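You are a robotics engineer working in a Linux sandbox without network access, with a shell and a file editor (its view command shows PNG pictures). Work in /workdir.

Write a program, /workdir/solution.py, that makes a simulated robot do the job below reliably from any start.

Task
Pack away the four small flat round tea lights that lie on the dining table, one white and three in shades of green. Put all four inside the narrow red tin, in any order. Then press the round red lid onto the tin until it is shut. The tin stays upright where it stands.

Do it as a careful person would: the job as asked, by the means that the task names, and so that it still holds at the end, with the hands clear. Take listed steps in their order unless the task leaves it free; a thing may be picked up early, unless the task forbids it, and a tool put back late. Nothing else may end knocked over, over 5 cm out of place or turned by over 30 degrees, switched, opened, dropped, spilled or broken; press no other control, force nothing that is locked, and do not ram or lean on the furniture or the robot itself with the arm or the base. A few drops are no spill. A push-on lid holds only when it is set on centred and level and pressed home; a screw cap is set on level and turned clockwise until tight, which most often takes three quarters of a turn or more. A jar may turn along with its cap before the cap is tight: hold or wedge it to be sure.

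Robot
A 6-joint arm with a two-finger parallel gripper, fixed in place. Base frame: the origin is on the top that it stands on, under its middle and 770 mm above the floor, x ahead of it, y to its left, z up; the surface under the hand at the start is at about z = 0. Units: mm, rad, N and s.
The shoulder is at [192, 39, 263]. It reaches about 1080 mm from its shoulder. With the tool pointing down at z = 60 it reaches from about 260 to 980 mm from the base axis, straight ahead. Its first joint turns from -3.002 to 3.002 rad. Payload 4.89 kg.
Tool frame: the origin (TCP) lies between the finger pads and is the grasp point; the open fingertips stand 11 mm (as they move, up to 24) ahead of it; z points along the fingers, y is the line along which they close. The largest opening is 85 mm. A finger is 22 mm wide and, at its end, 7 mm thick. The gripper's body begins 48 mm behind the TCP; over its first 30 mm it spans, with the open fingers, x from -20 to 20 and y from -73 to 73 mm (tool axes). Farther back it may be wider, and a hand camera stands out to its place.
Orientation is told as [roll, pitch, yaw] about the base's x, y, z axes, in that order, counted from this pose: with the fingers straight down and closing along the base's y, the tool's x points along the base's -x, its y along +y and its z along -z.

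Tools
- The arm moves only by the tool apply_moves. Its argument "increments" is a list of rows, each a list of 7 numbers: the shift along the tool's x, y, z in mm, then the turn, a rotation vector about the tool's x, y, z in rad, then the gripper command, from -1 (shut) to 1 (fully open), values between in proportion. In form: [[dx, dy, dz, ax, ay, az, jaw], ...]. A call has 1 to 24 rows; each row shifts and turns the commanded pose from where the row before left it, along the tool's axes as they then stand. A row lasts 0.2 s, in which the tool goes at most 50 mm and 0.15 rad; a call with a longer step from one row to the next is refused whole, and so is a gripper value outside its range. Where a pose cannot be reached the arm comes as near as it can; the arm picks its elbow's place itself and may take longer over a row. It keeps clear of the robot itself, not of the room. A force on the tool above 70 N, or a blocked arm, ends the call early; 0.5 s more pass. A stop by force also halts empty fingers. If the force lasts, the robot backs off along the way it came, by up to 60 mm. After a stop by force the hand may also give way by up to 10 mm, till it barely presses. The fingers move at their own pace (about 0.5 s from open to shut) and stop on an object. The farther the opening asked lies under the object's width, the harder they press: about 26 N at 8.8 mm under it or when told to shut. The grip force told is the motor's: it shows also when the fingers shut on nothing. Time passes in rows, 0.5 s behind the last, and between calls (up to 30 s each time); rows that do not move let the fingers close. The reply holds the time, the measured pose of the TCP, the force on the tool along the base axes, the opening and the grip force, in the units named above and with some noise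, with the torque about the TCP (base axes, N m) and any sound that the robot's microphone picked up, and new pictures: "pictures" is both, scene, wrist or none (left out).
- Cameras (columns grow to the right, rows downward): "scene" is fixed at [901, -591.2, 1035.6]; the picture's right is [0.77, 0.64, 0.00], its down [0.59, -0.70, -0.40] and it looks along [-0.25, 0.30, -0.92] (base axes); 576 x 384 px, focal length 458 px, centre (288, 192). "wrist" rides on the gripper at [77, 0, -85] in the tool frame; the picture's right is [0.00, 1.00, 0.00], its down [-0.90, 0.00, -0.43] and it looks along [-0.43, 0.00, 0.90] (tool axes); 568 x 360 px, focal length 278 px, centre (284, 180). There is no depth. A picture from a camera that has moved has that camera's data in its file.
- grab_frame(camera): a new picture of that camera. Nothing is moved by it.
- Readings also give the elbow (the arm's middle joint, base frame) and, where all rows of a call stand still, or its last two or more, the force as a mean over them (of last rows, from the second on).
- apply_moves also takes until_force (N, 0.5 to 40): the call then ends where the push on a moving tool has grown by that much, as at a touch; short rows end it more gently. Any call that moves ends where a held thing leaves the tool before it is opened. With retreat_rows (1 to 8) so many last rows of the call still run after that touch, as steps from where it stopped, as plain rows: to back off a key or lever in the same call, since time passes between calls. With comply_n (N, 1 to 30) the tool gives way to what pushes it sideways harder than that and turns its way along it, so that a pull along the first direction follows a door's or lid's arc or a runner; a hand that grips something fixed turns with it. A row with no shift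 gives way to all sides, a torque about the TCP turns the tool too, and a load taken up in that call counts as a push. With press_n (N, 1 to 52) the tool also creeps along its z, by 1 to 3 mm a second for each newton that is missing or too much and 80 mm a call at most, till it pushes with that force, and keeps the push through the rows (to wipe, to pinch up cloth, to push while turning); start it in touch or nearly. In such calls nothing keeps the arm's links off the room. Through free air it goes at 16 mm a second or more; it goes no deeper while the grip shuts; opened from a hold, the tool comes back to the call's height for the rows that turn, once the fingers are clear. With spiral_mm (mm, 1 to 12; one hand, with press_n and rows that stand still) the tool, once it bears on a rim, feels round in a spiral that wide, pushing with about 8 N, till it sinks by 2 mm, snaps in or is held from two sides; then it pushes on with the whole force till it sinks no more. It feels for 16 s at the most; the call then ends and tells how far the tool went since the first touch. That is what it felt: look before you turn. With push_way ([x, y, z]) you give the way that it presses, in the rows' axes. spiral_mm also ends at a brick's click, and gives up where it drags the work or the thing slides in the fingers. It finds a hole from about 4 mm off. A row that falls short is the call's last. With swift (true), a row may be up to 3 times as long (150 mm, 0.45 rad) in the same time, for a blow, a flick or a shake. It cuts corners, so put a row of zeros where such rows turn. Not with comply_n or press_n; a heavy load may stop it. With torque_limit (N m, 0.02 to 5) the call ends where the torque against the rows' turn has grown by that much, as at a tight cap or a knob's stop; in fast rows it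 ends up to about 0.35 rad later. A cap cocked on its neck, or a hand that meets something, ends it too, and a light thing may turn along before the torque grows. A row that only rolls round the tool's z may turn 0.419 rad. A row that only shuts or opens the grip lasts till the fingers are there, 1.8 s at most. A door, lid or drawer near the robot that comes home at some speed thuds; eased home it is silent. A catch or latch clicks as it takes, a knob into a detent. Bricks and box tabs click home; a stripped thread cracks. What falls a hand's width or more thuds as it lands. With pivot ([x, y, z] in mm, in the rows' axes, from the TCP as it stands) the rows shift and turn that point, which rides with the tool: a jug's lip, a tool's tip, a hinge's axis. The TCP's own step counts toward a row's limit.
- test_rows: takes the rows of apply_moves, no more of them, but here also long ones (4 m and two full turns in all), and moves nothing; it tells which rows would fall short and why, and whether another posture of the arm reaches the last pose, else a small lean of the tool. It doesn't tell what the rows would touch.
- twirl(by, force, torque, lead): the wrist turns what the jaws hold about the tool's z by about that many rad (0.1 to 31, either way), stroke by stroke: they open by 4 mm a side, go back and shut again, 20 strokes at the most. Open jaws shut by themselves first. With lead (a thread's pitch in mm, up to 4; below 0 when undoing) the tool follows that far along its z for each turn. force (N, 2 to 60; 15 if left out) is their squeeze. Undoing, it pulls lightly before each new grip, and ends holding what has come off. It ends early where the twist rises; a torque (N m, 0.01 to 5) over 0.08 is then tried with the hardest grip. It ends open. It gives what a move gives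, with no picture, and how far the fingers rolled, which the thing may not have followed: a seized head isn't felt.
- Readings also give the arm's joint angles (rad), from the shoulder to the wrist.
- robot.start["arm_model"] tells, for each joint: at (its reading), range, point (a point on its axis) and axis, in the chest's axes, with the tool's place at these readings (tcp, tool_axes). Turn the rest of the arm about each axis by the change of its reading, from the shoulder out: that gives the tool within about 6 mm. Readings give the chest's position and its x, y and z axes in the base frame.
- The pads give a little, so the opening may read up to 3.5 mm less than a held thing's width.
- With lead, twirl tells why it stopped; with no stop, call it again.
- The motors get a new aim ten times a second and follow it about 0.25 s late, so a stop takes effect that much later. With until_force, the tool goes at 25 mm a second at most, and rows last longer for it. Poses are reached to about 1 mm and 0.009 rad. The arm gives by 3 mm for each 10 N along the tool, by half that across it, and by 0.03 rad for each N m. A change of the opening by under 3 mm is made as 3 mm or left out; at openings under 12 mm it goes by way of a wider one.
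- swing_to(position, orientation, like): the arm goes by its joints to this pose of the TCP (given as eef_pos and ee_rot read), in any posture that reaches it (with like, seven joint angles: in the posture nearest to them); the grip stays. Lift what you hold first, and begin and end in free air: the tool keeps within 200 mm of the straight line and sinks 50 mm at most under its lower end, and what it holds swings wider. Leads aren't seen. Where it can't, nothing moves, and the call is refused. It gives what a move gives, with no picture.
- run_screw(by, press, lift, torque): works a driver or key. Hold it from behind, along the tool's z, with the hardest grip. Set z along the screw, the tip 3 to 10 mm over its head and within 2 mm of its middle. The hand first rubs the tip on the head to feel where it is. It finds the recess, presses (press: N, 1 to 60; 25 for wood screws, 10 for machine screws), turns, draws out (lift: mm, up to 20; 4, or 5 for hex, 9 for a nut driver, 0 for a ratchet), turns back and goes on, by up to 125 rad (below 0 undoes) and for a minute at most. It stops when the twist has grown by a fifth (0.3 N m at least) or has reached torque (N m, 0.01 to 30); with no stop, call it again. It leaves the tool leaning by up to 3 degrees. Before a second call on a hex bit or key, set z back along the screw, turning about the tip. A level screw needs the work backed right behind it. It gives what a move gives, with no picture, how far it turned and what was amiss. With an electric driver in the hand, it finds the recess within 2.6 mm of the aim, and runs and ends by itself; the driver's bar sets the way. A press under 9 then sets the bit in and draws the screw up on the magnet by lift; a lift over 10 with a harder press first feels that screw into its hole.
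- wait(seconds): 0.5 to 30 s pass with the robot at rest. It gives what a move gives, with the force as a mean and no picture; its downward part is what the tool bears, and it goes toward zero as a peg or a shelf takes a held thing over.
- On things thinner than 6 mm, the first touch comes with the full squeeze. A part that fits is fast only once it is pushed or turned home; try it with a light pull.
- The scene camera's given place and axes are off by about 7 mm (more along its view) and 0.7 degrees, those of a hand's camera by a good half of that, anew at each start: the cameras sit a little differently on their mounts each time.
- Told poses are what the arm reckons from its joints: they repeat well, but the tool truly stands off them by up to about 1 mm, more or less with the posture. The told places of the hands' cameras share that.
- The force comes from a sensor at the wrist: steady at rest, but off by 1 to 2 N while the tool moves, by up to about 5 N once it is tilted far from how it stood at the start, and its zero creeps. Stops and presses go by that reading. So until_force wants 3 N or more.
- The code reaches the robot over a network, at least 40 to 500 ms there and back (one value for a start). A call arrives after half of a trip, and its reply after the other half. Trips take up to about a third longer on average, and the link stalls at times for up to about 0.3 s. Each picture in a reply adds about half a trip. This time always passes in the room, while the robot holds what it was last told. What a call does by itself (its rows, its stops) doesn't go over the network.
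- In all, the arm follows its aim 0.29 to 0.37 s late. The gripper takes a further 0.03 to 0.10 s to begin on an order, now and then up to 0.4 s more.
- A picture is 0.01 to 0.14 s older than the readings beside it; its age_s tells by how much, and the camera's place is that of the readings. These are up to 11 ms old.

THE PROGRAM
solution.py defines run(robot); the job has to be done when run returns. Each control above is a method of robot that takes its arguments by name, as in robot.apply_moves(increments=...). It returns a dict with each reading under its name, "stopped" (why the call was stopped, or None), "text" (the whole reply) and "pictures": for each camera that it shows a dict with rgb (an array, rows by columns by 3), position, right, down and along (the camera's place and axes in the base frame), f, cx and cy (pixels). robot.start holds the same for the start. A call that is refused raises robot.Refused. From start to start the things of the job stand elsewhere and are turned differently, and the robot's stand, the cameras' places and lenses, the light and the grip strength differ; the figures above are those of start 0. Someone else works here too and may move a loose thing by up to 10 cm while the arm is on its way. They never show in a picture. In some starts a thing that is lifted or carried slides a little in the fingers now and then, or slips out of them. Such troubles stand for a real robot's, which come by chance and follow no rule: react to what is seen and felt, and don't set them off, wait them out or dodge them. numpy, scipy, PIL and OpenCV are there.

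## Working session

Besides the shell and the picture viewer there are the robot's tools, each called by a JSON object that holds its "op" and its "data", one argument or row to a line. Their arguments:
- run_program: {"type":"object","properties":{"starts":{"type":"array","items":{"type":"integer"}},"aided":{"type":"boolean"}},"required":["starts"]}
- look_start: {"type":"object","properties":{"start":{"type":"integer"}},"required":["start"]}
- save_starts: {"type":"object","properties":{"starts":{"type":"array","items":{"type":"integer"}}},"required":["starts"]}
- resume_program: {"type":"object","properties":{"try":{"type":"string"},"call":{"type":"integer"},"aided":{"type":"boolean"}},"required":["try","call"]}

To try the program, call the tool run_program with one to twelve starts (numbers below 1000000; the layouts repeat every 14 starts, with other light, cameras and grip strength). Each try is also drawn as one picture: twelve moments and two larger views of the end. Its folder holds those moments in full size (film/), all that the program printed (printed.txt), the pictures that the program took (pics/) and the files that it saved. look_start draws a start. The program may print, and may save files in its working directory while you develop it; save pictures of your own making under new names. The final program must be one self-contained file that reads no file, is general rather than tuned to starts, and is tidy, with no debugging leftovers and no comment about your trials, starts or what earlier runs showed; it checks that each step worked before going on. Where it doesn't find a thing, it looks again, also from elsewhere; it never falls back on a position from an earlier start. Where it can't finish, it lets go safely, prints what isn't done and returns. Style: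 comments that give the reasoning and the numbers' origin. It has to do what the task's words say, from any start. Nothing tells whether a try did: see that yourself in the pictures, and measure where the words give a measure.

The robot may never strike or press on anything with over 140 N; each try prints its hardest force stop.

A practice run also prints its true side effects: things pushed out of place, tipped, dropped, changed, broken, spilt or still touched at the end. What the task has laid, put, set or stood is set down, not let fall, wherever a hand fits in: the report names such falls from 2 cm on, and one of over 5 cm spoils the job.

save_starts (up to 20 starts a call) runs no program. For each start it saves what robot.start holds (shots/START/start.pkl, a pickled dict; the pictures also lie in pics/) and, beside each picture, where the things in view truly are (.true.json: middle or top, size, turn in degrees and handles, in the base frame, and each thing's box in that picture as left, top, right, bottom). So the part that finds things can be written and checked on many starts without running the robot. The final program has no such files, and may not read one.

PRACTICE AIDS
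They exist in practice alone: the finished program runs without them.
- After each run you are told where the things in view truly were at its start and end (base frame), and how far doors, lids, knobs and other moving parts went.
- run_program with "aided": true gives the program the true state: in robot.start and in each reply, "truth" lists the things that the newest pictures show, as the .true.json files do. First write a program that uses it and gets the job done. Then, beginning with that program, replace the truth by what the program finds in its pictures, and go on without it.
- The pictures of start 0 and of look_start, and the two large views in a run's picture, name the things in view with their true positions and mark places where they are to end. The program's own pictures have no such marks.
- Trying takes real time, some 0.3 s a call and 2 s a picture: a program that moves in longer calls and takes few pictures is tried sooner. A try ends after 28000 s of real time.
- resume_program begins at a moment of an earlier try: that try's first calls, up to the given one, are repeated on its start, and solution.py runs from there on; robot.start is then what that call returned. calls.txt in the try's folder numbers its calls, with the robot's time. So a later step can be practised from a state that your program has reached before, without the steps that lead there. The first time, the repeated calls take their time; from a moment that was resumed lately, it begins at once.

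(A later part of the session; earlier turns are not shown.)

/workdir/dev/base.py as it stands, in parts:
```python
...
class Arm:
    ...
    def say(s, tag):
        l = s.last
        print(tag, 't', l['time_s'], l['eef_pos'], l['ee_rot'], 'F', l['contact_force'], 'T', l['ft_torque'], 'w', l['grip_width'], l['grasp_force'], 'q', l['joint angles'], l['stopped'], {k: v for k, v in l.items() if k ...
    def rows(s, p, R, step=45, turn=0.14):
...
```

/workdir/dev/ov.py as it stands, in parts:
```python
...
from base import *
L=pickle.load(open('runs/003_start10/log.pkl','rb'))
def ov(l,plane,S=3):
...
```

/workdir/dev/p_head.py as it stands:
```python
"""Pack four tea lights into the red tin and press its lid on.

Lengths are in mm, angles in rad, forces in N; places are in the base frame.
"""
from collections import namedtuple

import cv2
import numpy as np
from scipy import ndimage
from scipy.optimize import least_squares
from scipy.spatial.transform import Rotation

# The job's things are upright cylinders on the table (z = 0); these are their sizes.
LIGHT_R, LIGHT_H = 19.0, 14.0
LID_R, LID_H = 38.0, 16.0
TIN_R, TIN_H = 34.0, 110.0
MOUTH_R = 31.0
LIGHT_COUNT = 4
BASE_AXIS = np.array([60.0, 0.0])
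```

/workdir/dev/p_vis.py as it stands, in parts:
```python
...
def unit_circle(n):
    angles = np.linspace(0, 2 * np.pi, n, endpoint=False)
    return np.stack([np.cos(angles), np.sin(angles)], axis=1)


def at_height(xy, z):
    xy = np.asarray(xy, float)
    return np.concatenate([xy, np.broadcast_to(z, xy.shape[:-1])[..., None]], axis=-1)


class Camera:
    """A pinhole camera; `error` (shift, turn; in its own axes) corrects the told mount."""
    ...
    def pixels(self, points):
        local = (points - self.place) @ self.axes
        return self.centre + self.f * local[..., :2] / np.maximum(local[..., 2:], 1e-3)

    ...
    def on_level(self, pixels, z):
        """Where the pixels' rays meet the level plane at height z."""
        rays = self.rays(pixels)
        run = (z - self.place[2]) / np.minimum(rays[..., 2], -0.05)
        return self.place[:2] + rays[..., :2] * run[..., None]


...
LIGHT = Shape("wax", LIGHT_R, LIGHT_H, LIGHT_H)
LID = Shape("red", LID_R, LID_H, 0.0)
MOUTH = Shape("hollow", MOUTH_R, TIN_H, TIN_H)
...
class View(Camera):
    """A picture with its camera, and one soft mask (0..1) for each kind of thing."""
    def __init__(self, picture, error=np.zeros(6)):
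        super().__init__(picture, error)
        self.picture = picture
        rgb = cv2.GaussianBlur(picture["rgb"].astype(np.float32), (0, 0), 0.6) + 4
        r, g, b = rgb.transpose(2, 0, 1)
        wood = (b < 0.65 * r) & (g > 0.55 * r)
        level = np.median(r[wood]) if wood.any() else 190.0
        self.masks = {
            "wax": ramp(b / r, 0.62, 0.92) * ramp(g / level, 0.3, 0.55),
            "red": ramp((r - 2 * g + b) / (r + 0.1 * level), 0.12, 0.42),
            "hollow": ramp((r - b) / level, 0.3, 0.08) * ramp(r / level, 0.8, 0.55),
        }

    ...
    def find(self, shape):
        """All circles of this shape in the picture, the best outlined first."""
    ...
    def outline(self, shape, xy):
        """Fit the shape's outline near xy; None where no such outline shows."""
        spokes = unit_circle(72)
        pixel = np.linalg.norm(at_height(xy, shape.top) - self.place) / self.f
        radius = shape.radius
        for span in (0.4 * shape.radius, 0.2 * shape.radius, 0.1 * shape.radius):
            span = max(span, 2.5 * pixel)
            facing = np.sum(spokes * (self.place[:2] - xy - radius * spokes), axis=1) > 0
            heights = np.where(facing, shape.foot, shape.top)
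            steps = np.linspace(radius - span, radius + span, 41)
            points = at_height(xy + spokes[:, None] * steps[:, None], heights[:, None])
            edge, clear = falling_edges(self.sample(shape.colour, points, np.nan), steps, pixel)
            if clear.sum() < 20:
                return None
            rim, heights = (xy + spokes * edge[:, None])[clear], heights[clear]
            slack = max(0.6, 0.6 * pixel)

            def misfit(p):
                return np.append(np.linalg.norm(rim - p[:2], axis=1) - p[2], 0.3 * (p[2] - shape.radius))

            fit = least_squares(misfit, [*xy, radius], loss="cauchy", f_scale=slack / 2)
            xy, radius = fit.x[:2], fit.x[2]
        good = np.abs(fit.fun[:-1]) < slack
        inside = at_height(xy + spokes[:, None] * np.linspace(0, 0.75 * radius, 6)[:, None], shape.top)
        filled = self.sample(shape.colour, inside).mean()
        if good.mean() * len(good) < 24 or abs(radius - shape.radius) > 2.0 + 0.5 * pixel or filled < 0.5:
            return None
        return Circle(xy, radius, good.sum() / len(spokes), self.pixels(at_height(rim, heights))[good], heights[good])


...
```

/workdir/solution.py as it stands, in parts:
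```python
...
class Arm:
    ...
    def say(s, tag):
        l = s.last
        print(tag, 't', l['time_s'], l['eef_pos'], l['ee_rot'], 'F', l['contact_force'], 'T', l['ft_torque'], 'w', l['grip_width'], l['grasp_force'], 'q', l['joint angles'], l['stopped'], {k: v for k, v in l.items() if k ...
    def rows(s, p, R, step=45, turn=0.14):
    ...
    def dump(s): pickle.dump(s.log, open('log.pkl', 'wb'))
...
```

```bash
cd /workdir; python3 -c "
import pickle,json,numpy as np,cv2
ims=[]
for s in (26,69,56,61,33,22,52,66):
    d=pickle.load(open(f'shots/{s}/start.pkl','rb'))
    rgb=d['pictures']['scene']['rgb']
    t=[t for t in json.load(open(f'shots/{s}/pics/000_scene.true.json'))['things'] if t['name']=='storage tin'][0]
    b=t['box'];cx=(b[0]+b[2])//2;cy=(b[1]+b[3])//2
    ims.append(cv2.resize(rgb[cy-25:cy+25,cx-25:cx+25],None,fx=4,fy=4,interpolation=cv2.INTER_NEAREST))
cv2.imwrite('my/a.png',np.hstack(ims)[:,:,::-1])
"
```

```text
(no output)
```

View /workdir/my/a.png

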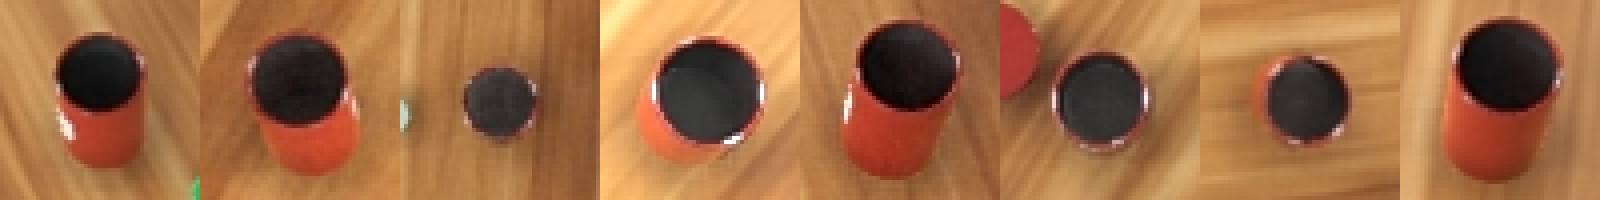

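```bash
cd /workdir; sed -i 's/^MOUTH_R = 31.0/MOUTH_R = 30.0/' dev/p_head.py
sed -i 's|"hollow": ramp((r - b) / level, 0.3, 0.08) \* ramp(r / level, 0.8, 0.55),|"hollow": ramp((r - b) / level, 0.4, 0.1) * ramp(g / level, 0.75, 0.55),|; s/2.0 + 0.5 \* pixel/2.0 + 0.6 * pixel/' dev/p_vis.py
cat > dev/t_vis.py <<'EOF'
import pickle,json,sys,time,collections
exec(open('dev/p_head.py').read()+open('dev/p_vis.py').read())
S=collections.defaultdict(list)
for s in range(80):
    d=pickle.load(open(f'shots/{s}/start.pkl','rb'))
    T=json.load(open(f'shots/{s}/pics/000_scene.true.json'))['things']
    for cam in ('scene','wrist'):
        v=View(d['pictures'][cam])
        for name,sh in (('tea light',LIGHT),('storage tin',MOUTH),('lid',LID)):
            F=v.find(sh)
            tr=[np.array(t['centre'][:2]) for t in T if t['name']==name]
            if name=='lid':
                tr=[View(pickle.load(open(f'shots/{s%14}/start.pkl','rb'))['pictures']['scene']).find(LID)[0].xy]
            n=0
            for c in F:
                e=min(np.linalg.norm(c.xy-t) for t in tr)
                S[cam,name,e<40].append((round(c.support,2),s,round(float(c.radius),1)));n+=e<40
            if cam=='scene' and n!=len(tr): print('count',s,name,n)
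for k in sorted(S):
    v=sorted(S[k],reverse=not k[2]); print(k,len(v),'mean r %.1f'%np.mean([x[2] for x in v]),[(float(a),b,c) for a,b,c in v[:4]])
EOF
python3 dev/t_vis.py
```

```text
('scene', 'lid', np.False_) 1 mean r 34.8 [(0.35, 72, 34.8)]
('scene', 'lid', np.True_) 80 mean r 37.6 [(0.89, 77, 37.5), (0.94, 65, 37.7), (0.96, 25, 38.0), (0.96, 44, 36.9)]
('scene', 'storage tin', np.False_) 97 mean r 29.7 [(0.68, 56, 26.7), (0.6, 4, 26.9), (0.58, 53, 26.3), (0.58, 52, 28.9)]
('scene', 'storage tin', np.True_) 80 mean r 30.1 [(0.9, 25, 30.8), (0.92, 31, 30.6), (0.93, 26, 28.3), (0.94, 7, 29.7)]
('scene', 'tea light', np.False_) 157 mean r 17.9 [(0.78, 37, 15.1), (0.74, 51, 15.3), (0.74, 22, 15.0), (0.68, 8, 15.4)]
('scene', 'tea light', np.True_) 320 mean r 18.8 [(0.9, 65, 18.3), (0.94, 1, 19.9), (0.94, 11, 17.9), (0.97, 68, 18.6)]
('wrist', 'lid', np.False_) 9 mean r 37.8 [(0.58, 14, 34.8), (0.49, 15, 40.3), (0.47, 29, 38.5), (0.42, 45, 35.2)]
('wrist', 'lid', np.True_) 62 mean r 36.8 [(0.54, 57, 36.6), (0.57, 79, 37.1), (0.58, 39, 37.4), (0.72, 70, 37.2)]
('wrist', 'storage tin', np.False_) 13 mean r 29.3 [(0.6, 50, 30.4), (0.6, 23, 29.4), (0.47, 37, 29.1), (0.44, 14, 32.3)]
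('wrist', 'storage tin', np.True_) 46 mean r 29.8 [(0.44, 36, 26.8), (0.47, 60, 28.0), (0.53, 73, 30.2), (0.54, 4, 30.1)]
('wrist', 'tea light', np.False_) 346 mean r 17.5 [(0.58, 12, 21.1), (0.57, 33, 16.3), (0.56, 47, 15.6), (0.53, 68, 15.9)]
('wrist', 'tea light', np.True_) 202 mean r 19.3 [(0.33, 10, 16.6), (0.36, 14, 15.6), (0.36, 38, 15.5), (0.38, 8, 19.4)]
```

```bash
cd /workdir; cat > dev/p_arm.py <<'EOF'


# ---------------------------------------------------------------- the arm's shape and reach

# Link lengths and joint offsets, from robot.start["arm_model"].
SHOULDER_Z, UPPER_ARM, FOREARM = 263.0, 425.0, 392.0
SIDE_OFFSET, WRIST_SIDE, WRIST_LINK, HAND_LENGTH = 134.0, 127.0, 100.0, 242.0
MAX_SPAN = 811.0   # shoulder to wrist with the elbow still bent by 0.24 rad
MAX_ROLL = 2.88    # the last joint ends at 2.97
FINGER_HALF = 11.0
TRAVEL_Z = 140.0   # fingertip height on the way: 30 mm over the tin, the tallest thing near the work


def wrapped(angle):
    return (angle + np.pi) % (2 * np.pi) - np.pi


def tip_length(opening):
    """How far the fingertips stand ahead of the TCP: they swing on 57 mm links (11 open, 24 shut)."""
    return np.sqrt(57.15 ** 2 - (opening / 2 - 5.2) ** 2) - 32.3


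class Pose(namedtuple("Pose", "tcp yaw pitch")):
    """A hand pose whose fingers close level. Pitch leans the hand with its camera on the upper side."""

    @property
    def axes(self):
        return Rotation.from_euler("yz", [self.pitch, self.yaw]).as_matrix() @ np.diag([-1.0, 1.0, -1.0])

    @property
    def wrist_centre(self):
        return self.tcp - HAND_LENGTH * self.axes[:, 2]

    def shifted(self, x=0.0, y=0.0, z=0.0):
        return self._replace(tcp=self.tcp + [x, y, z])

    def tip_z(self, opening):
        """Height of the fingers' lowest corner."""
        return self.tcp[2] - tip_length(opening) * np.cos(self.pitch) - FINGER_HALF * abs(np.sin(self.pitch))

    def with_tips_at(self, z, opening):
        return self.shifted(z=z - self.tip_z(opening))


def pinch_pose(xy, yaw, pitch, tip_z, width):
    pinch = [np.interp(np.degrees(pitch), [0, 20, 40, 55], [0, -2, -8, -FINGER_HALF]), 0, tip_length(width)]
    axes = Pose(None, yaw, pitch).axes
    return Pose(at_height(xy, 0.0) - axes @ pinch, yaw, pitch).with_tips_at(tip_z, width)


class Posture:
    """Where the arm's joints stand for a pose (elbow up), solved in closed form."""

    def __init__(self, pose):
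        axes, self.centre = pose.axes, pose.wrist_centre
        out = self.centre[:2] - BASE_AXIS
        self.bearing, self.distance = np.arctan2(out[1], out[0]), np.linalg.norm(out)
        heading = self.bearing - np.arcsin(min(SIDE_OFFSET / self.distance, 1.0))
        self.left = np.array([-np.sin(heading), np.cos(heading), 0.0])
        self.link = np.cross(axes[:, 2], self.left)
        self.link /= np.linalg.norm(self.link)
        self.wrist = self.centre - WRIST_LINK * self.link
        self.shoulder = at_height(BASE_AXIS, SHOULDER_Z) + SIDE_OFFSET * self.left
        self.span = np.linalg.norm(self.wrist - self.shoulder)
        self.roll = np.arctan2(np.cross(-self.link, axes[:, 0]) @ axes[:, 2], -self.link @ axes[:, 0])
        self.reachable = 250 < self.span <= MAX_SPAN and abs(self.roll) <= MAX_ROLL

    def link_centres(self):
        """Points along the forearm and the wrist's three housings."""
        along = (self.wrist - self.shoulder) / self.span
        run = (self.span ** 2 + UPPER_ARM ** 2 - FOREARM ** 2) / (2 * self.span)
        elbow = self.shoulder + run * along + np.sqrt(max(UPPER_ARM ** 2 - run ** 2, 0)) * np.cross(along, self.left)
        side = WRIST_SIDE * self.left
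        ends = [(elbow - side, self.wrist - side), (self.wrist - 1.2 * side, self.wrist),
                (self.wrist - 25 * self.link, self.centre)]
        return np.concatenate([np.linspace(a, b, 16) for a, b in ends])


LINK_RADIUS = 46.0


def hand_points(opening):
    """Points that fill the hand, in the tool frame; its boxes are measured in side views of it."""
    def box(*spans):
        ticks = [np.linspace(a, b, int(np.ceil((b - a) / 12)) + 1) for a, b in spans]
        return np.stack(np.meshgrid(*ticks), axis=-1).reshape(-1, 3)

    half, tip = opening / 2, tip_length(opening)
    pad = box((-FINGER_HALF, FINGER_HALF), (half, half + 8), (tip - 38, tip))
    back = box((-8, 8), (half + 8, half + 14), (tip - 38, tip - 6))
    finger = np.concatenate([pad, back])
    linkage = box((-20, 20), (-73, 73), (-100, tip - 38))
    barrel = at_height(np.tile(39 * unit_circle(16), (12, 1, 1)), np.linspace(-240, -100, 12)[:, None]).reshape(-1, 3)
    rear_box = box((-56, -32), (-19, 19), (-124, -84))
    camera = box((38, 99), (-16, 16), (-132, -84))
    return np.concatenate([finger, finger * [1, -1, 1], linkage, barrel, rear_box, camera])


def gap(points, obstacles):
    """Least distance from the points to upright cylinders (x, y, radius, height); below 0 inside."""
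    aside = np.linalg.norm(points[:, None, :2] - obstacles[:, :2], axis=2) - obstacles[:, 2]
    above = points[:, 2:] - obstacles[:, 3]
    return np.min(np.hypot(np.maximum(aside, 0), np.maximum(above, 0)) + np.minimum(np.maximum(aside, above), 0))


def clearance(pose, hand, obstacles):
    return min(gap(pose.tcp + hand @ pose.axes.T, obstacles),
               gap(Posture(pose).link_centres(), obstacles) - LINK_RADIUS)


def path_between(start, goal, step):
    """Poses from start to goal, at most `step` mm and 0.14 rad apart.

    The wrist goes round the base, which keeps it within reach, and the hand turns
    the way that does not cross the end of the last joint's range.
    """
    a, b = Posture(start), Posture(goal)
    swing = wrapped(b.bearing) - wrapped(a.bearing)
    natural = swing - (b.roll - a.roll)
    turn = natural + wrapped(goal.yaw - start.yaw - natural)

    def pose_at(t):
        bearing, distance = a.bearing + t * swing, a.distance + t * (b.distance - a.distance)
        pose = Pose(np.zeros(3), start.yaw + t * turn, start.pitch + t * (goal.pitch - start.pitch))
        xy = BASE_AXIS + distance * np.array([np.cos(bearing), np.sin(bearing)]) + HAND_LENGTH * pose.axes[:2, 2]
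        return pose._replace(tcp=at_height(xy, start.tcp[2] + t * (goal.tcp[2] - start.tcp[2])))

    speed = 20 * np.linalg.norm(np.diff([pose_at(t).tcp for t in np.linspace(0, 1, 21)], axis=0), axis=1).max()
    count = int(np.ceil(max(speed / step, np.hypot(turn, goal.pitch - start.pitch) / 0.14, 1)))
    return [pose_at(k / count) for k in range(1, count + 1)]


# ---------------------------------------------------------------- moving

class Lost(Exception):
    """The held thing has left the fingers."""


class Blocked(Exception):
    """A move through what should be free air was stopped."""


class Arm:
    """Moves in base-frame poses, and keeps the newest readings."""

    def __init__(self, robot):
        self.robot = robot
        self.reading = robot.start
        self.asked = 85.0
        self.held_width = None

    @property
    def tcp(self):
        return np.array(self.reading["eef_pos"], float)

    @property
    def axes(self):
        return Rotation.from_euler("xyz", self.reading["ee_rot"]).as_matrix() @ np.diag([-1.0, 1.0, -1.0])

    @property
    def pose(self):
        return Pose(self.tcp, self.reading["ee_rot"][2], self.reading["ee_rot"][1])

    @property
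    def opening(self):
        return self.reading["grip_width"]

    def send(self, steps, **options):
        jaw = float(np.clip(self.asked / 42.5 - 1, -1, 1))
        self.reading = self.robot.apply_moves(increments=[[*map(float, s), jaw] for s in steps], **options)
        if self.held_width and self.opening < self.held_width - 5:
            self.held_width = None
            raise Lost
        return self.reading["stopped"]

    def follow(self, poses, **options):
        """Go through the poses, from the measured one on. Returns why it was stopped, or None."""
        for first in range(0, len(poses), 24):
            tcp, axes, steps = self.tcp, self.axes, []
            for pose in poses[first:first + 24]:
                turn = Rotation.from_matrix(axes.T @ pose.axes).as_rotvec()
                shift = axes.T @ (pose.tcp - tcp)
                turn *= min(1.0, 0.149 / max(np.linalg.norm(turn), 1e-9))
                shift *= min(1.0, 49.9 / max(np.linalg.norm(shift), 1e-9))
                steps.append([*shift, *turn])
                tcp, axes = tcp + axes @ shift, axes @ Rotation.from_rotvec(turn).as_matrix()
            stopped = self.send(steps, **options)
            if stopped:
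                return stopped
        return None

    def move(self, *goals, within=3.0):
        """Go through free air by way of the goals, and end within so many mm of the last."""
        poses = [self.pose]
        for goal in goals:
            poses += path_between(poses[-1], goal, 35.0 if self.held_width else 44.0)
        poses = poses[1:]
        for _ in range(4):
            stopped = self.follow(poses)
            if stopped:
                raise Blocked(stopped)
            if np.linalg.norm(self.tcp - goals[-1].tcp) <= within:
                return
            poses = path_between(self.pose, goals[-1], 35.0)

    def travel(self, goal, within=3.0):
        """Rise to travelling height, cross over, and sink to the goal."""
        def raised(pose):
            return pose.shifted(z=max(0.0, TRAVEL_Z - pose.tip_z(min(self.opening, self.asked))))

        stages = [raised(self.pose), raised(goal), goal]
        if stages[0].tcp[2] > stages[1].tcp[2] + 100:
            stages.insert(1, stages[1].shifted(z=100))
        self.move(*stages, within=within)

    def lower(self, goal, force=5.0):
        """Go to the goal slowly; True if something is touched on the way."""
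        return bool(self.follow(path_between(self.pose, goal, 2.5), until_force=force))

    def set_opening(self, opening):
        self.asked, self.held_width = opening, None
        self.send([np.zeros(6)])

    def grip(self, width):
        """Shut on a thing this wide; True if it is held."""
        self.set_opening(width - 10)
        if abs(self.opening - width) < 4:
            self.held_width = self.opening
        return self.held_width is not None

    def picture(self, camera):
        self.send([np.zeros(6)], pictures=camera)
        return self.reading["pictures"]
EOF
cat > dev/t_plan.py <<'EOF'
import pickle,json
exec(open('dev/p_head.py').read()+open('dev/p_vis.py').read()+open('dev/p_arm.py').read())
for s in (0,1,7,12):
    d=pickle.load(open(f'shots/{s}/start.pkl','rb'))
    p=Posture(Pose(np.array(d['eef_pos']),d['ee_rot'][2],d['ee_rot'][1])); print(p.roll,d['joint angles'][-1],p.link_centres()[0].round(),d['elbow'])
hand=hand_points(56); print(len(hand))
for s in range(14):
    d=pickle.load(open(f'shots/{s}/start.pkl','rb'))
    T=json.load(open(f'shots/{s}/pics/000_scene.true.json'))['things']
    tin=[t['centre'][:2] for t in T if t['name']=='storage tin'][0]
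    v=View(d['pictures']['scene']); lid=v.find(LID)[0].xy+tin-v.find(MOUTH)[0].xy
    L=sorted([np.array(t['centre'][:2]) for t in T if t['name']=='tea light'],key=lambda x:np.linalg.norm(x-BASE_AXIS))
    o=[]
    for i,l in enumerate(L):
        ob=np.array([[*tin,34,110],[*lid,38,16]]+[[*m,19,14] for m in L[i+1:]])
        best=None
        for pitch in np.radians(np.arange(0,60,5)):
            for yaw in np.radians(np.arange(0,360,5)):
                g=pinch_pose(l,yaw,pitch,2.5,38)
                if not(Posture(g).reachable and Posture(g.with_tips_at(140,38)).reachable): continue
                c=clearance(g,hand,ob); cost=np.degrees(pitch)+3*max(0,12-c)
                if best is None or cost<best[0]: best=(cost,np.degrees(pitch),Posture(g).roll,c)
        o.append('r%d '%np.linalg.norm(l-BASE_AXIS)+('none' if best is None else 'p%.0f roll%.1f c%.0f'%best[1:]))
    print(s,' | '.join(o),'tin r%d lid r%d d%d'%(np.linalg.norm(tin-BASE_AXIS),np.linalg.norm(lid-BASE_AXIS),np.linalg.norm(lid-tin)))
EOF
time python3 dev/t_plan.py
```

```text
-1.2785436054137065 -1.278 [ 53.  48. 685.] [53.1, 49.0, 685.2]
-0.6658672236789739 -0.665 [111. -31. 684.] [110.9, -31.1, 684.0]
0.8919465811309897 0.894 [ 61.  12. 688.] [61.0, 12.0, 687.9]
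-2.178661353881271 -2.178 [-116. -265.  545.] [-116.0, -265.0, 546.2]
1075
0 r755 p0 roll-0.7 c18 | r757 p0 roll-0.7 c28 | r920 p5 roll-2.3 c38 | r1029 p30 roll2.8 c25 tin r782 lid r787 d291
1 r781 p0 roll0.4 c65 | r905 p0 roll-0.1 c15 | r912 p5 roll-1.9 c33 | r1031 p30 roll2.9 c24 tin r846 lid r779 d164
2 r574 p0 roll1.3 c45 | r748 p0 roll0.9 c40 | r848 p0 roll1.1 c30 | r941 p10 roll-2.6 c99 tin r708 lid r620 d183
3 r748 p0 roll0.9 c38 | r821 p0 roll1.0 c12 | r856 p0 roll1.3 c67 | r931 p5 roll2.8 c125 tin r700 lid r621 d173
4 r698 p0 roll-0.2 c190 | r822 p0 roll-0.8 c30 | r969 p15 roll-2.8 c81 | r1009 p25 roll2.8 c41 tin r807 lid r691 d166
5 r564 p0 roll-1.4 c48 | r762 p0 roll-1.6 c33 | r776 p0 roll-1.1 c48 | r943 p10 roll-2.5 c187 tin r625 lid r631 d282
6 r814 p0 roll0.1 c76 | r922 p5 roll-2.4 c25 | r928 p5 roll-2.7 c35 | r979 p20 roll-2.7 c62 tin r797 lid r684 d221
7 r594 p0 roll1.1 c72 | r748 p0 roll0.9 c39 | r871 p0 roll1.0 c43 | r916 p5 roll-2.0 c29 tin r777 lid r620 d223
8 r897 p0 roll0.4 c136 | r994 p20 roll2.7 c8 | r1001 p25 roll-2.9 c13 | r1052 p45 roll2.8 c30 tin r875 lid r869 d97
9 r841 p0 roll0.4 c58 | r880 p5 roll-1.7 c11 | r961 p15 roll-2.6 c50 | r1016 p30 roll-2.8 c34 tin r819 lid r829 d140
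10 r725 p0 roll-0.8 c56 | r805 p0 roll-0.3 c97 | r853 p0 roll-0.6 c21 | r887 p0 roll-0.5 c216 tin r563 lid r593 d268
11 r592 p0 roll1.2 c24 | r748 p0 roll0.9 c33 | r791 p0 roll1.4 c81 | r918 p5 roll-2.2 c105 tin r710 lid r619 d151
12 r681 p0 roll-2.5 c17 | r861 p0 roll-1.6 c32 | r1019 p30 roll2.8 c17 | r1025 p30 roll2.9 c130 tin r576 lid r732 d252
13 r612 p0 roll1.1 c127 | r842 p0 roll0.9 c41 | r891 p0 roll0.6 c13 | r983 p20 roll-2.8 c29 tin r875 lid r710 d280
real	0m14.311s
user	0m14.300s
sys	0m0.112s
```

```bash
cd /workdir; cat > dev/p_job.py <<'EOF'


# ---------------------------------------------------------------- the job

SURE = 0.8
LIGHT_OPENING = 56.0
GRIP_TIP_Z = 2.5
YAWS = np.radians(np.arange(0, 360, 5))
PITCHES = np.radians(np.arange(0, 60, 5))


class GiveUp(Exception):
    pass


def distance(a, b):
    return float(np.linalg.norm(np.subtract(a, b)))


def camera_side(pose):
    """The level direction from the TCP toward the hand camera."""
    return -np.array([np.cos(pose.yaw), np.sin(pose.yaw), 0.0])


def upright_pose(xy, tip_z, roll, ahead=0.0):
    out = xy - BASE_AXIS
    yaw = np.arctan2(out[1], out[0]) - np.arcsin(SIDE_OFFSET / np.linalg.norm(out)) - roll
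    pose = pinch_pose(xy, yaw, 0.0, tip_z, 85.0)
    pose = pose.shifted(*(-ahead * camera_side(pose)))
    while Posture(pose).span > MAX_SPAN:
        pose = pose.shifted(*(-5 * out / np.linalg.norm(out)))
    return pose


def fit_mount(sightings):
    def misfit(p):
        rims = [Camera(picture, p[:6]).on_level(c.pixels, c.heights) for picture, c in sightings]
        off = np.linalg.norm(np.concatenate(rims) - p[6:8], axis=1) - p[8]
        return np.concatenate([off, p[:3] / 4.0, p[3:6] / 0.007, [(p[8] - MOUTH_R) / 0.7]])

    fit = least_squares(misfit, [*np.zeros(6), *sightings[0][1].xy, MOUTH_R], x_scale=[1, 1, 1, .005, .005, .005, 1, 1, 1])
    return fit.x[:6], fit.x[6:8], np.sqrt(np.mean(fit.fun[:-7] ** 2))


class Job:
    def __init__(self, robot):
        self.arm = Arm(robot)
        self.mount = np.zeros(6)
        self.scene_shift = np.zeros(2)
        self.tin = self.lid = None
        self.lights = []
        self.packed = 0
        self.shut = False

    def note(self, view, shift=0.0):
        seen = {}
        for shape in (MOUTH, LID, LIGHT):
            seen[shape] = [c.xy + shift for c in view.find(shape) if c.support >= SURE]
        if seen[MOUTH]:
            self.tin = seen[MOUTH][0]
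        if seen[LID]:
            self.lid = seen[LID][0]
        for xy in seen[LIGHT]:
            self.lights = [old for old in self.lights if distance(old, xy) > 25] + [xy]
        return seen

    def look_scene(self):
        return self.note(View(self.arm.picture("scene")["scene"]), self.scene_shift)

    def look_wrist(self):
        return View(self.arm.picture("wrist")["wrist"], self.mount)

    def obstacles(self, target):
        things = [(self.tin, TIN_R, TIN_H), (self.lid, LID_R, LID_H)] + [(xy, LIGHT_R, LIGHT_H) for xy in self.lights]
        return np.array([[*xy, r, h] for xy, r, h in things if xy is not None and distance(xy, target) > 25])

    def calibrate(self):
        scene_tin = self.tin
        for _ in range(3):
            sightings = []
            for tip_z, roll, ahead in ((200, 0.0, 0), (140, -1.6, 0), (140, 0.0, -10), (140, 1.6, 0), (150, 2.7, 85)):
                self.arm.travel(upright_pose(self.tin, tip_z, roll, ahead))
                view = self.look_wrist()
                mouths = [c for c in view.find(MOUTH) if c.support > 0.6]
                if mouths:
                    self.tin = mouths[0].xy
                    sightings.append((view.picture, mouths[0]))
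            if len(sightings) >= 4:
                mount, tin, rms = fit_mount(sightings)
                print("mount", mount.round(4), tin.round(1), round(rms, 2), len(sightings))
                if rms < 0.6:
                    self.mount, self.tin = mount, tin
                    if distance(tin, scene_tin) < 45:
                        self.scene_shift = tin - scene_tin
                    self.lights = [xy + self.scene_shift for xy in self.lights]
                    if self.lid is not None:
                        self.lid = self.lid + self.scene_shift
                    return
        raise GiveUp("no calibration")

    def plan_grasp(self, xy, width, opening, pitches=PITCHES):
        hand, obstacles = hand_points(opening), self.obstacles(xy)
        roll_now = Posture(self.arm.pose).roll
        best, least = None, np.inf
        for pitch in pitches:
            for yaw in YAWS:
                pose = pinch_pose(xy, yaw, pitch, GRIP_TIP_Z, width)
                posture = Posture(pose)
                cost = np.degrees(pitch) + abs(posture.roll - roll_now)
                if cost < least and posture.reachable and Posture(pose.with_tips_at(TRAVEL_Z, opening)).reachable:
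                    room = clearance(pose, hand, obstacles)
                    cost += 3 * max(0, 12 - room) + 0.3 * max(0, 30 - room)
                    if room > 2 and cost < least:
                        best, least = pose, cost
        return best, least

    def pick(self, shape, xy, opening, pitches=PITCHES):
        arm, width = self.arm, 2 * shape.radius
        for _ in range(4):
            grasp, _ = self.plan_grasp(xy, width, opening, pitches)
            if grasp is None:
                return None
            arm.asked = opening
            arm.travel(grasp.with_tips_at(TRAVEL_Z, width))
            near = [p for p in self.note(self.look_wrist())[shape] if distance(p, xy) < 25]
            if not near:
                print("not there", xy)
                self.lights = [p for p in self.lights if distance(p, xy) > 25]
                return None
            moved, xy = distance(near[0], xy), near[0]
            if moved < 10:
                break
        grasp, _ = self.plan_grasp(xy, width, opening, pitches)
        if grasp is None:
            return None
        arm.travel(grasp.with_tips_at(35, width))
        circle = self.look_wrist().outline(shape, xy)
        if circle is None or circle.support < 0.55 or distance(circle.xy, xy) > 6:
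            print("moved late", circle and circle.xy)
            return None
        print("pick", xy.round(1), circle.xy.round(1), round(circle.support, 2), "pitch", round(np.degrees(grasp.pitch)))
        grasp = pinch_pose(circle.xy, grasp.yaw, grasp.pitch, GRIP_TIP_Z, width)
        arm.move(grasp.with_tips_at(22, width), within=1.0)
        if arm.lower(grasp):
            print("touched", arm.tcp)
            return None
        if not arm.grip(width):
            print("missed", arm.opening)
            arm.set_opening(opening)
            return None
        self.lights = [p for p in self.lights if distance(p, xy) > 25]
        return grasp

    def plan_over_tin(self, pitches, width, ahead):
        roll_now = Posture(self.arm.pose).roll
        for pitch in pitches:
            options = []
            for yaw in YAWS:
                over = pinch_pose(self.tin, yaw, pitch, TRAVEL_Z, width)
                look = over.shifted(*(-ahead * camera_side(over)))
                if all(Posture(p).reachable for p in (over, look, over.shifted(z=8))):
                    options.append((abs(Posture(over).roll - roll_now), over, look))
            if options:
                return min(options, key=lambda o: o[0])[1:]
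        return None

    def sight_tin(self, pitches, width, ahead):
        for _ in range(4):
            plan = self.plan_over_tin(pitches, width, ahead)
            if plan is None:
                raise GiveUp("tin out of reach")
            over, look = plan
            self.arm.travel(look)
            view = self.look_wrist()
            mouths = [c for c in view.find(MOUTH) if c.support > 0.6]
            if not mouths:
                print("tin not seen")
                self.look_scene()
                continue
            moved, self.tin = distance(mouths[0].xy, self.tin), mouths[0].xy
            print("tin", self.tin.round(1), round(mouths[0].support, 2))
            if moved < 10:
                return pinch_pose(self.tin, over.yaw, over.pitch, TRAVEL_Z, width), view
        raise GiveUp("tin not found")

    def put_in_tin(self, grasp):
        arm, width = self.arm, 2 * LIGHT_R
        for _ in range(3):
            over, _ = self.sight_tin(PITCHES[PITCHES >= grasp.pitch], width, 45)
            arm.move(over.with_tips_at(128, width), within=1.5)
            view = self.look_wrist()
            mouth = view.outline(MOUTH, self.tin)
            top = arm.pose.tip_z(width) - GRIP_TIP_Z + LIGHT_H
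            held = view.outline(LIGHT._replace(top=top, foot=top), self.tin)
            print("over", mouth and (mouth.xy.round(1), round(mouth.support, 2)), "held", held and (held.xy.round(1), round(held.radius, 1), round(held.support, 2)), arm.opening)
            if arm.lower(over.with_tips_at(TIN_H + 1.5, width)):
                print("touched at tin", arm.tcp)
                continue
            arm.set_opening(arm.opening + 6)
            print("released", arm.reading.get("heard"))
            self.packed += 1
            return
        raise GiveUp("could not lower into tin")

    def pack_lights(self):
        for _ in range(12):
            if self.packed == LIGHT_COUNT:
                return
            if not self.lights:
                self.arm.travel(upright_pose(BASE_AXIS + (self.tin - BASE_AXIS) * 400 / distance(self.tin, BASE_AXIS), 300, 0.0))
                self.look_scene()
                if not self.lights:
                    raise GiveUp("a tea light is not found")
            xy = min(self.lights, key=lambda p: self.plan_grasp(p, 2 * LIGHT_R, LIGHT_OPENING)[1])
            try:
                grasp = self.pick(LIGHT, xy, LIGHT_OPENING)
                if grasp:
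                    self.put_in_tin(grasp)
            except Lost:
                print("LOST light", self.arm.tcp, self.arm.reading["text"][-300:])
                self.arm.set_opening(LIGHT_OPENING)
                self.arm.picture("both")

    def close_tin(self):
        arm, width = self.arm, 2 * LID_R
        for _ in range(4):
            try:
                grasp = self.pick(LID, self.lid, 85.0)
                if grasp is None:
                    arm.travel(upright_pose(BASE_AXIS + (self.tin - BASE_AXIS) * 400 / distance(self.tin, BASE_AXIS), 300, 0.0))
                    self.look_scene()
                    continue
                over, view = self.sight_tin([grasp.pitch], width, 65)
                top = arm.pose.tip_z(width) - GRIP_TIP_Z + LID_H
                held = view.outline(LID._replace(top=top, foot=top - LID_H), arm.tcp[:2])
                print("lid held", held and ((held.xy - arm.tcp[:2]).round(1), round(held.radius, 1), round(held.support, 2)), arm.opening)
                if held:
                    over = over.shifted(*(arm.tcp[:2] - held.xy))
                arm.move(over.with_tips_at(120, width), within=0.6)
                arm.picture("wrist")
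                touched = arm.lower(over.with_tips_at(92, width), 4.0)
                print("lid touch", touched, arm.tcp, arm.pose.tip_z(width) - GRIP_TIP_Z)
                arm.send([np.zeros(6)] * 10, press_n=20)
                print("pressed", arm.tcp, arm.reading.get("heard"), arm.reading["contact_force"])
                arm.set_opening(85.0)
                arm.move(arm.pose.shifted(z=100))
                arm.picture("wrist")
                self.shut = True
                return
            except Lost:
                print("LOST lid", self.arm.tcp, self.arm.reading["text"][-300:])
                arm.set_opening(85.0)
                arm.picture("both")


def run(robot):
    job = Job(robot)
    try:
        job.note(View(robot.start["pictures"]["scene"]))
        job.calibrate()
        job.pack_lights()
        job.close_tin()
    except (GiveUp, Blocked) as reason:
        print("Not done:", reason)
EOF
cat > dev/p_log.py <<'EOF'


import pickle, traceback
class Spy:
    def __init__(s, robot):
        s.r, s.start, s.Refused, s.log, s.n = robot, robot.start, robot.Refused, [dict(robot.start, call=0)], 0
        s.known = list(robot.start.get('truth', []))
    def __getattr__(s, name):
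        def call(**kw):
            r = getattr(s.r, name)(**kw); s.n += 1
            s.log.append(dict(r, call=s.n, name=name, args=kw))
            if r.get('heard') and 'snap' not in r['heard']: print('      [%d heard %s]' % (s.n, r['heard']))
            if r.get('stopped') and 'as much as was asked' not in r['stopped']: print('      [%d stopped %s]' % (s.n, r['stopped']))
            return r
        return call
_run = run
def run(robot):
    spy = Spy(robot)
    try: _run(spy)
    finally: pickle.dump(spy.log, open('log.pkl', 'wb'))
EOF
cat > dev/mk.sh <<'EOF'
cd /workdir; cat dev/p_head.py dev/p_vis.py dev/p_arm.py dev/p_job.py > solution.py
[ "$1" = final ] || cat dev/p_log.py >> solution.py
python3 -m py_compile solution.py && wc -l solution.py
EOF
sh dev/mk.sh
```

```text
670 solution.py
```

{"op": "run_program", "data": {
  "starts": [8,0],
  "aided": true
}}

```text
start 8: the program ran to its end; ended at 69 s after 30 calls; force stops 0; side effects: none; picture: runs/008_start8/film.png
truly, at the start (base frame, mm): tea light middle [830.0, 461.0, 7.0], turned 32.0 degrees; storage tin middle [906.0, 226.0, 55.0], turned 85.0 degrees; tea light middle [1092.0, 207.0, 7.0], turned -5.0 degrees; tea light middle [1028.0, 228.0, 7.0], turned -122.0 degrees; tea light middle [1050.0, 150.0, 7.0], turned -90.0 degrees
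truly, at the end (base frame, mm): tea light middle [830.0, 461.0, 7.0], turned 32.0 degrees; storage tin middle [906.0, 226.0, 55.0], turned 85.0 degrees; tea light middle [1092.0, 207.0, 7.0], turned -5.0 degrees; tea light middle [1028.0, 228.0, 7.0], turned -122.0 degrees; tea light middle [1050.0, 150.0, 7.0], turned -90.0 degrees; storage tin lid middle [920.0, 130.0, 8.0], turned -90.0 degrees
Not done: no calibration

start 0: the program ran to its end; ended at 68 s after 30 calls; force stops 0; side effects: none; picture: runs/008_start0/film.png
truly, at the start (base frame, mm): tea light middle [1045.0, -301.0, 7.0], turned 15.0 degrees; storage tin middle [820.0, -187.0, 55.0], turned 104.0 degrees; tea light middle [763.0, -276.0, 7.0], turned 157.0 degrees; tea light middle [734.0, -345.0, 7.0], turned 91.0 degrees; tea light middle [813.0, -530.0, 7.0], turned -135.0 degrees
truly, at the end (base frame, mm): tea light middle [1045.0, -301.0, 7.0], turned 15.0 degrees; storage tin middle [820.0, -187.0, 55.0], turned 104.0 degrees; tea light middle [763.0, -276.0, 7.0], turned 157.0 degrees; tea light middle [734.0, -345.0, 7.0], turned 91.0 degrees; tea light middle [813.0, -530.0, 7.0], turned -135.0 degrees; storage tin lid middle [707.0, -452.0, 8.0], turned -135.0 degrees
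Not done: no calibration
```

```bash
cd /workdir; cat runs/008_start8/printed.txt runs/008_start0/printed.txt; cat > dev/t_cal.py <<'EOF'
import pickle,sys
exec(open('dev/p_head.py').read()+open('dev/p_vis.py').read()+open('dev/p_arm.py').read()+open('dev/p_job.py').read())
L=[l for l in pickle.load(open(sys.argv[1]+'/log.pkl','rb'))[1:] if l.get('pictures')][:5]
ims=[]
for l in L:
    v=View(l['pictures']['wrist']); F=v.find(MOUTH)
    print(l['eef_pos'],[(c.xy.round(1),round(c.radius,1),round(c.support,2)) for c in F])
    im=cv2.resize(v.picture['rgb'],None,fx=3,fy=3,interpolation=cv2.INTER_CUBIC)
    m=cv2.resize((v.masks['hollow']*255).astype('u1'),None,fx=3,fy=3)[...,None].repeat(3,2)
    for c in F[:1]:
        for p in c.pixels: cv2.circle(im,tuple((p*3+1).round().astype(int)),1,(0,255,0),-1)
    c=(v.pixels(np.array([*[t for t in L[0]['truth'] if t['name']=='storage tin'][0]['centre'][:2],110]))*3).astype(int)
    ims.append(np.vstack([cv2.getRectSubPix(x,(380,380),tuple(map(float,c))) for x in (im,m)]))
cv2.imwrite('my/a.png',np.hstack(ims)[:,:,::-1])
EOF
python3 dev/t_cal.py runs/008_start8
```

```text
Not done: no calibration
Not done: no calibration
[907.7, 229.8, 212.1] [(array([911.3, 224.1]), np.float64(31.9), np.float64(0.97))]
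[911.4, 224.5, 150.6] []
[901.3, 222.9, 151.0] []
[911.2, 223.6, 150.5] []
[839.0, 180.2, 161.7] []
```

View /workdir/my/a.png

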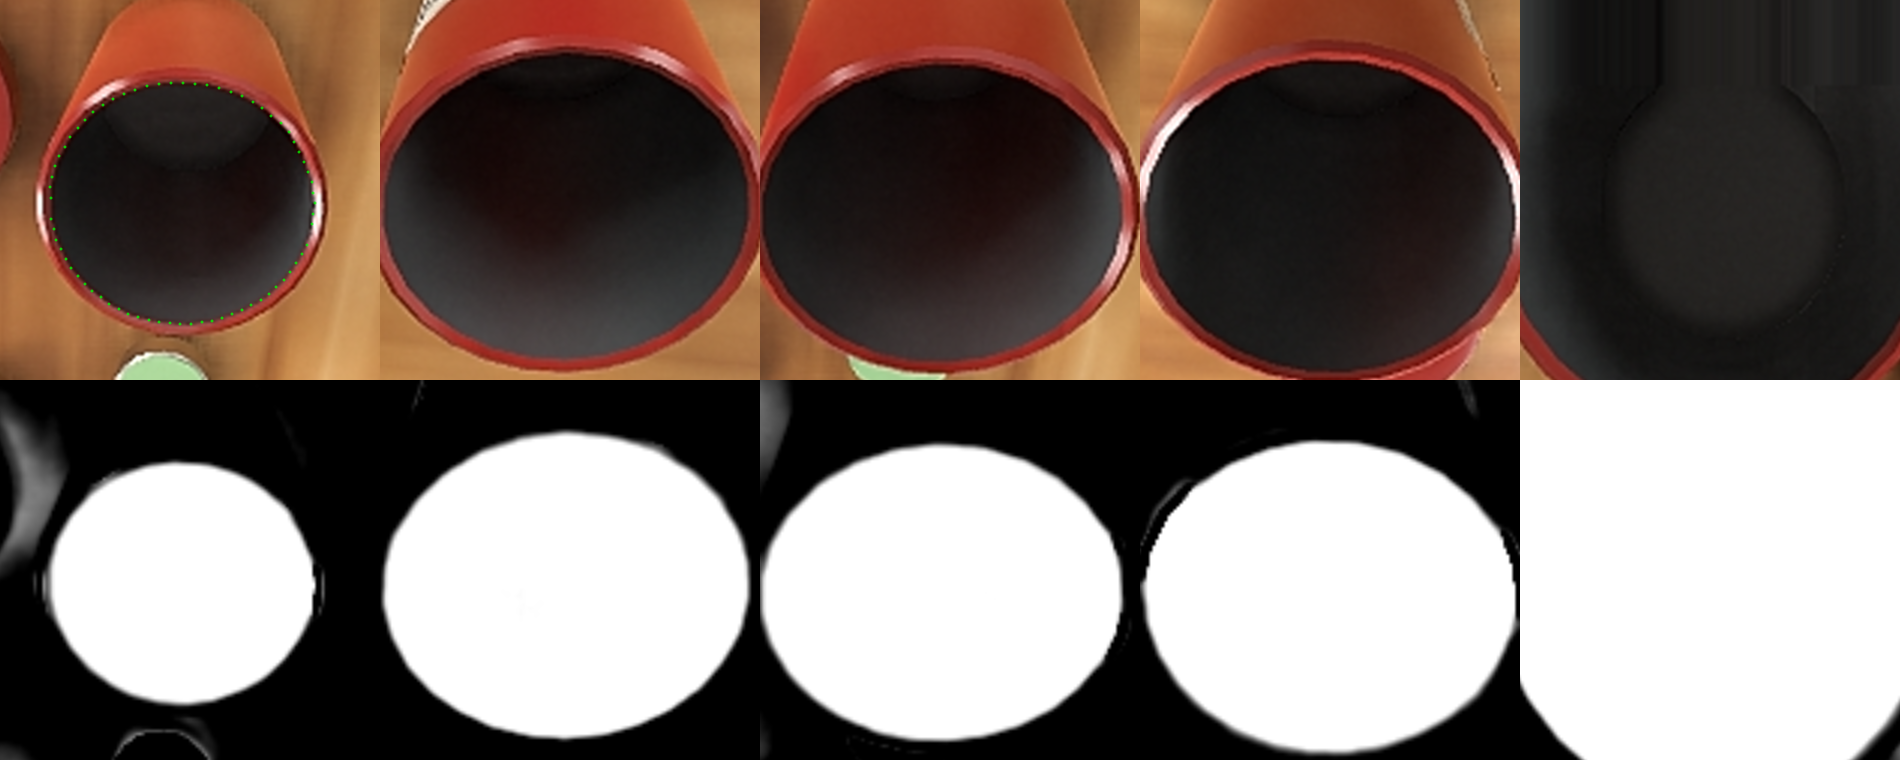

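```bash
cd /workdir; sed -i 's/^MOUTH_R = 30.0/MOUTH_R = 31.5/' dev/p_head.py
sed -i 's/2.0 + 0.6 \* pixel/0.5 + 0.08 * shape.radius + 0.7 * pixel/' dev/p_vis.py
sed -i 's/(150, 2.7, 85)/(170, 2.7, 45)/' dev/p_job.py; python3 dev/t_vis.py | cut -c1-150; sh dev/mk.sh
```

```text
('scene', 'lid', np.False_) 5 mean r 33.7 [(0.56, 20, 33.5), (0.5, 46, 33.9), (0.5, 1, 33.3), (0.5, 0, 32.8)]
('scene', 'lid', np.True_) 80 mean r 37.6 [(0.89, 77, 37.5), (0.94, 65, 37.7), (0.96, 25, 38.0), (0.96, 44, 36.9)]
('scene', 'storage tin', np.False_) 104 mean r 30.7 [(0.68, 56, 26.7), (0.61, 22, 33.8), (0.61, 9, 33.7), (0.61, 4, 26.9)]
('scene', 'storage tin', np.True_) 80 mean r 30.1 [(0.9, 25, 30.8), (0.92, 31, 30.6), (0.93, 26, 28.3), (0.94, 7, 29.7)]
('scene', 'tea light', np.False_) 173 mean r 17.7 [(0.92, 72, 14.8), (0.89, 56, 14.1), (0.78, 37, 15.1), (0.76, 17, 14.6)]
('scene', 'tea light', np.True_) 320 mean r 18.8 [(0.9, 65, 18.3), (0.94, 1, 19.9), (0.94, 11, 17.9), (0.97, 68, 18.6)]
('wrist', 'lid', np.False_) 26 mean r 34.8 [(0.64, 52, 33.0), (0.6, 79, 33.0), (0.6, 51, 33.9), (0.6, 22, 33.3)]
('wrist', 'lid', np.True_) 64 mean r 36.7 [(0.54, 57, 36.6), (0.57, 23, 33.7), (0.57, 79, 37.1), (0.58, 37, 33.6)]
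('wrist', 'storage tin', np.False_) 15 mean r 30.8 [(0.61, 50, 30.4), (0.6, 23, 29.4), (0.47, 37, 29.1), (0.43, 47, 33.7)]
('wrist', 'storage tin', np.True_) 46 mean r 29.8 [(0.44, 36, 26.9), (0.47, 60, 28.0), (0.53, 73, 30.2), (0.54, 4, 30.1)]
('wrist', 'tea light', np.False_) 372 mean r 17.3 [(0.58, 12, 21.1), (0.57, 33, 16.3), (0.56, 47, 15.6), (0.53, 68, 15.9)]
('wrist', 'tea light', np.True_) 204 mean r 19.2 [(0.33, 10, 16.6), (0.36, 14, 15.6), (0.36, 38, 15.5), (0.36, 79, 15.5)]
670 solution.py
```

{"op": "run_program", "data": {
  "starts": [8,0],
  "aided": true
}}

```text
start 8: the program ran to its end; ended at 150 s after 85 calls; force stops 0; side effects: none; picture: runs/009_start8/film.png
truly, at the start (base frame, mm): tea light middle [830.0, 461.0, 7.0], turned 32.0 degrees; storage tin middle [906.0, 226.0, 55.0], turned 85.0 degrees; tea light middle [1092.0, 207.0, 7.0], turned -5.0 degrees; tea light middle [1028.0, 228.0, 7.0], turned -122.0 degrees; tea light middle [1050.0, 150.0, 7.0], turned -90.0 degrees
truly, at the end (base frame, mm): storage tin middle [906.0, 226.0, 55.0], turned 85.0 degrees; tea light middle [905.0, 227.0, 53.0], turned -11.0 degrees; card label middle [200.0, 140.0, 0.0], turned 0.0 degrees; ink pad middle [200.0, 250.0, 6.0], turned 0.0 degrees
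mount [-1.6160e-01 -6.2780e+00  6.0596e+00 -8.5000e-03  5.6000e-03  6.0000e-04] [906.5 224.8] 0.13 5
pick [830.8 460.4] [831.2 460.2] 0.99 pitch 0
tin [906.3 224.7] 1.0
over None held (array([906.8, 224.3]), np.float64(18.6), np.float64(0.76)) 36.8
      [24 heard thud]
released thud
pick [1050.8  148.9] [1050.8  148.7] 1.0 pitch 25
tin [906.6 224.8] 0.93
over None held (array([907.2, 224.4]), np.float64(18.5), np.float64(0.72)) 37.2
      [37 heard thud]
released thud
pick [1029.1  226.7] [1029.2  226.7] 0.99 pitch 25
tin [906.8 225. ] 0.88
over None held (array([907.9, 224.1]), np.float64(18.6), np.float64(0.83)) 38.0
      [50 heard thud]
released thud
pick [1092.9  205.4] [1092.9  205.4] 1.0 pitch 45
tin [907.  224.8] 0.81
over (array([907. , 224.7]), np.float64(0.53)) held (array([907.5, 224. ]), np.float64(18.6), np.float64(0.74)) 37.6
released None
not there [920.7340925  128.02778363]
moved late None
moved late None
moved late None

start 0: the program ran to its end; ended at 152 s after 87 calls; force stops 0; side effects: none; picture: runs/009_start0/film.png
truly, at the start (base frame, mm): tea light middle [1045.0, -301.0, 7.0], turned 15.0 degrees; storage tin middle [820.0, -187.0, 55.0], turned 104.0 degrees; tea light middle [763.0, -276.0, 7.0], turned 157.0 degrees; tea light middle [734.0, -345.0, 7.0], turned 91.0 degrees; tea light middle [813.0, -530.0, 7.0], turned -135.0 degrees
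truly, at the end (base frame, mm): tea light middle [820.0, -185.0, 53.0], turned 2.0 degrees; storage tin middle [820.0, -187.0, 55.0], turned 104.0 degrees; ink pad middle [283.0, 141.0, 6.0], turned -45.0 degrees; card label middle [205.0, 64.0, 0.0], turned -45.0 degrees; teaspoon middle [424.0, 226.0, 4.0], turned -45.0 degrees
mount [-2.5083e+00 -1.9173e+00  6.3814e+00  1.0000e-04  7.0000e-04 -4.4000e-03] [ 819.7 -187. ] 0.18 5
pick [ 733.9 -345.4] [ 733.8 -344.8] 0.94 pitch 0
tin [ 819.7 -186.9] 1.0
over None held (array([ 819.5, -186. ]), np.float64(18.7), np.float64(0.67)) 38.1
      [23 heard thud]
released thud
pick [ 763.1 -277.2] [ 762.7 -276.4] 0.94 pitch 0
tin [ 819.6 -187.1] 1.0
over None held (array([ 818.8, -185.8]), np.float64(19.0), np.float64(0.71)) 37.6
      [36 heard thud]
released thud
moved late None
not there [ 813.32805209 -531.15024459]
pick [ 774.9 -492. ] [ 774.9 -491.1] 0.97 pitch 0
tin [ 819.6 -186.9] 0.99
over None held (array([ 819.4, -186. ]), np.float64(19.0), np.float64(0.69)) 38.1
released None
pick [1045.8 -301.5] [1045.5 -301.2] 1.0 pitch 30
tin [ 819.6 -186.7] 0.85
over (array([ 819.6, -186.2]), np.float64(0.62)) held (array([ 819.7, -185.8]), np.float64(18.8), np.float64(0.65)) 37.1
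released None
not there [ 707.18860758 -453.4930292 ]
not there [ 703.23093921 -453.62557492]
not there [ 703.19312081 -453.5985353 ]
not there [ 703.29385052 -453.6625409 ]
```

```bash
cd /workdir; cat > dev/show.py <<'EOF'
import pickle,sys
exec(open('dev/p_head.py').read()+open('dev/p_vis.py').read()+open('dev/p_arm.py').read())
# usage: show.py colour run:call[:cam] ...
ims=[];col=sys.argv[1]
for a in sys.argv[2:]:
    r,c,*cam=a.split(':');cam=(cam or ['wrist'])[0]
    L=pickle.load(open(f'runs/{r}/log.pkl','rb'))
    l=[l for l in L if l['call']>=int(c) and cam in (l.get('pictures') or {})][0]
    v=View(l['pictures'][cam]);print(r,l['call'],l['eef_pos'],l['grip_width'])
    im=cv2.resize(v.picture['rgb'],(568,360))
    if col!='-': im=np.vstack([im,cv2.resize((v.masks[col]*255).astype('u1'),(568,360))[...,None].repeat(3,2)])
    ims.append(im)
while len(ims)>3 and len(ims)%3: ims.append(ims[0]*0)
cv2.imwrite('my/a.png',np.vstack([np.hstack(ims[k:k+3]) for k in range(0,len(ims),3)])[:,:,::-1])
EOF
python3 dev/show.py red 009_start8:64 009_start8:73 009_start0:73
```

```text
009_start8 65 [920.6, 127.9, 154.9] 84.8
009_start8 75 [920.6, 129.2, 153.3] 84.8
009_start0 76 [702.9, -453.6, 153.9] 85.1
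```

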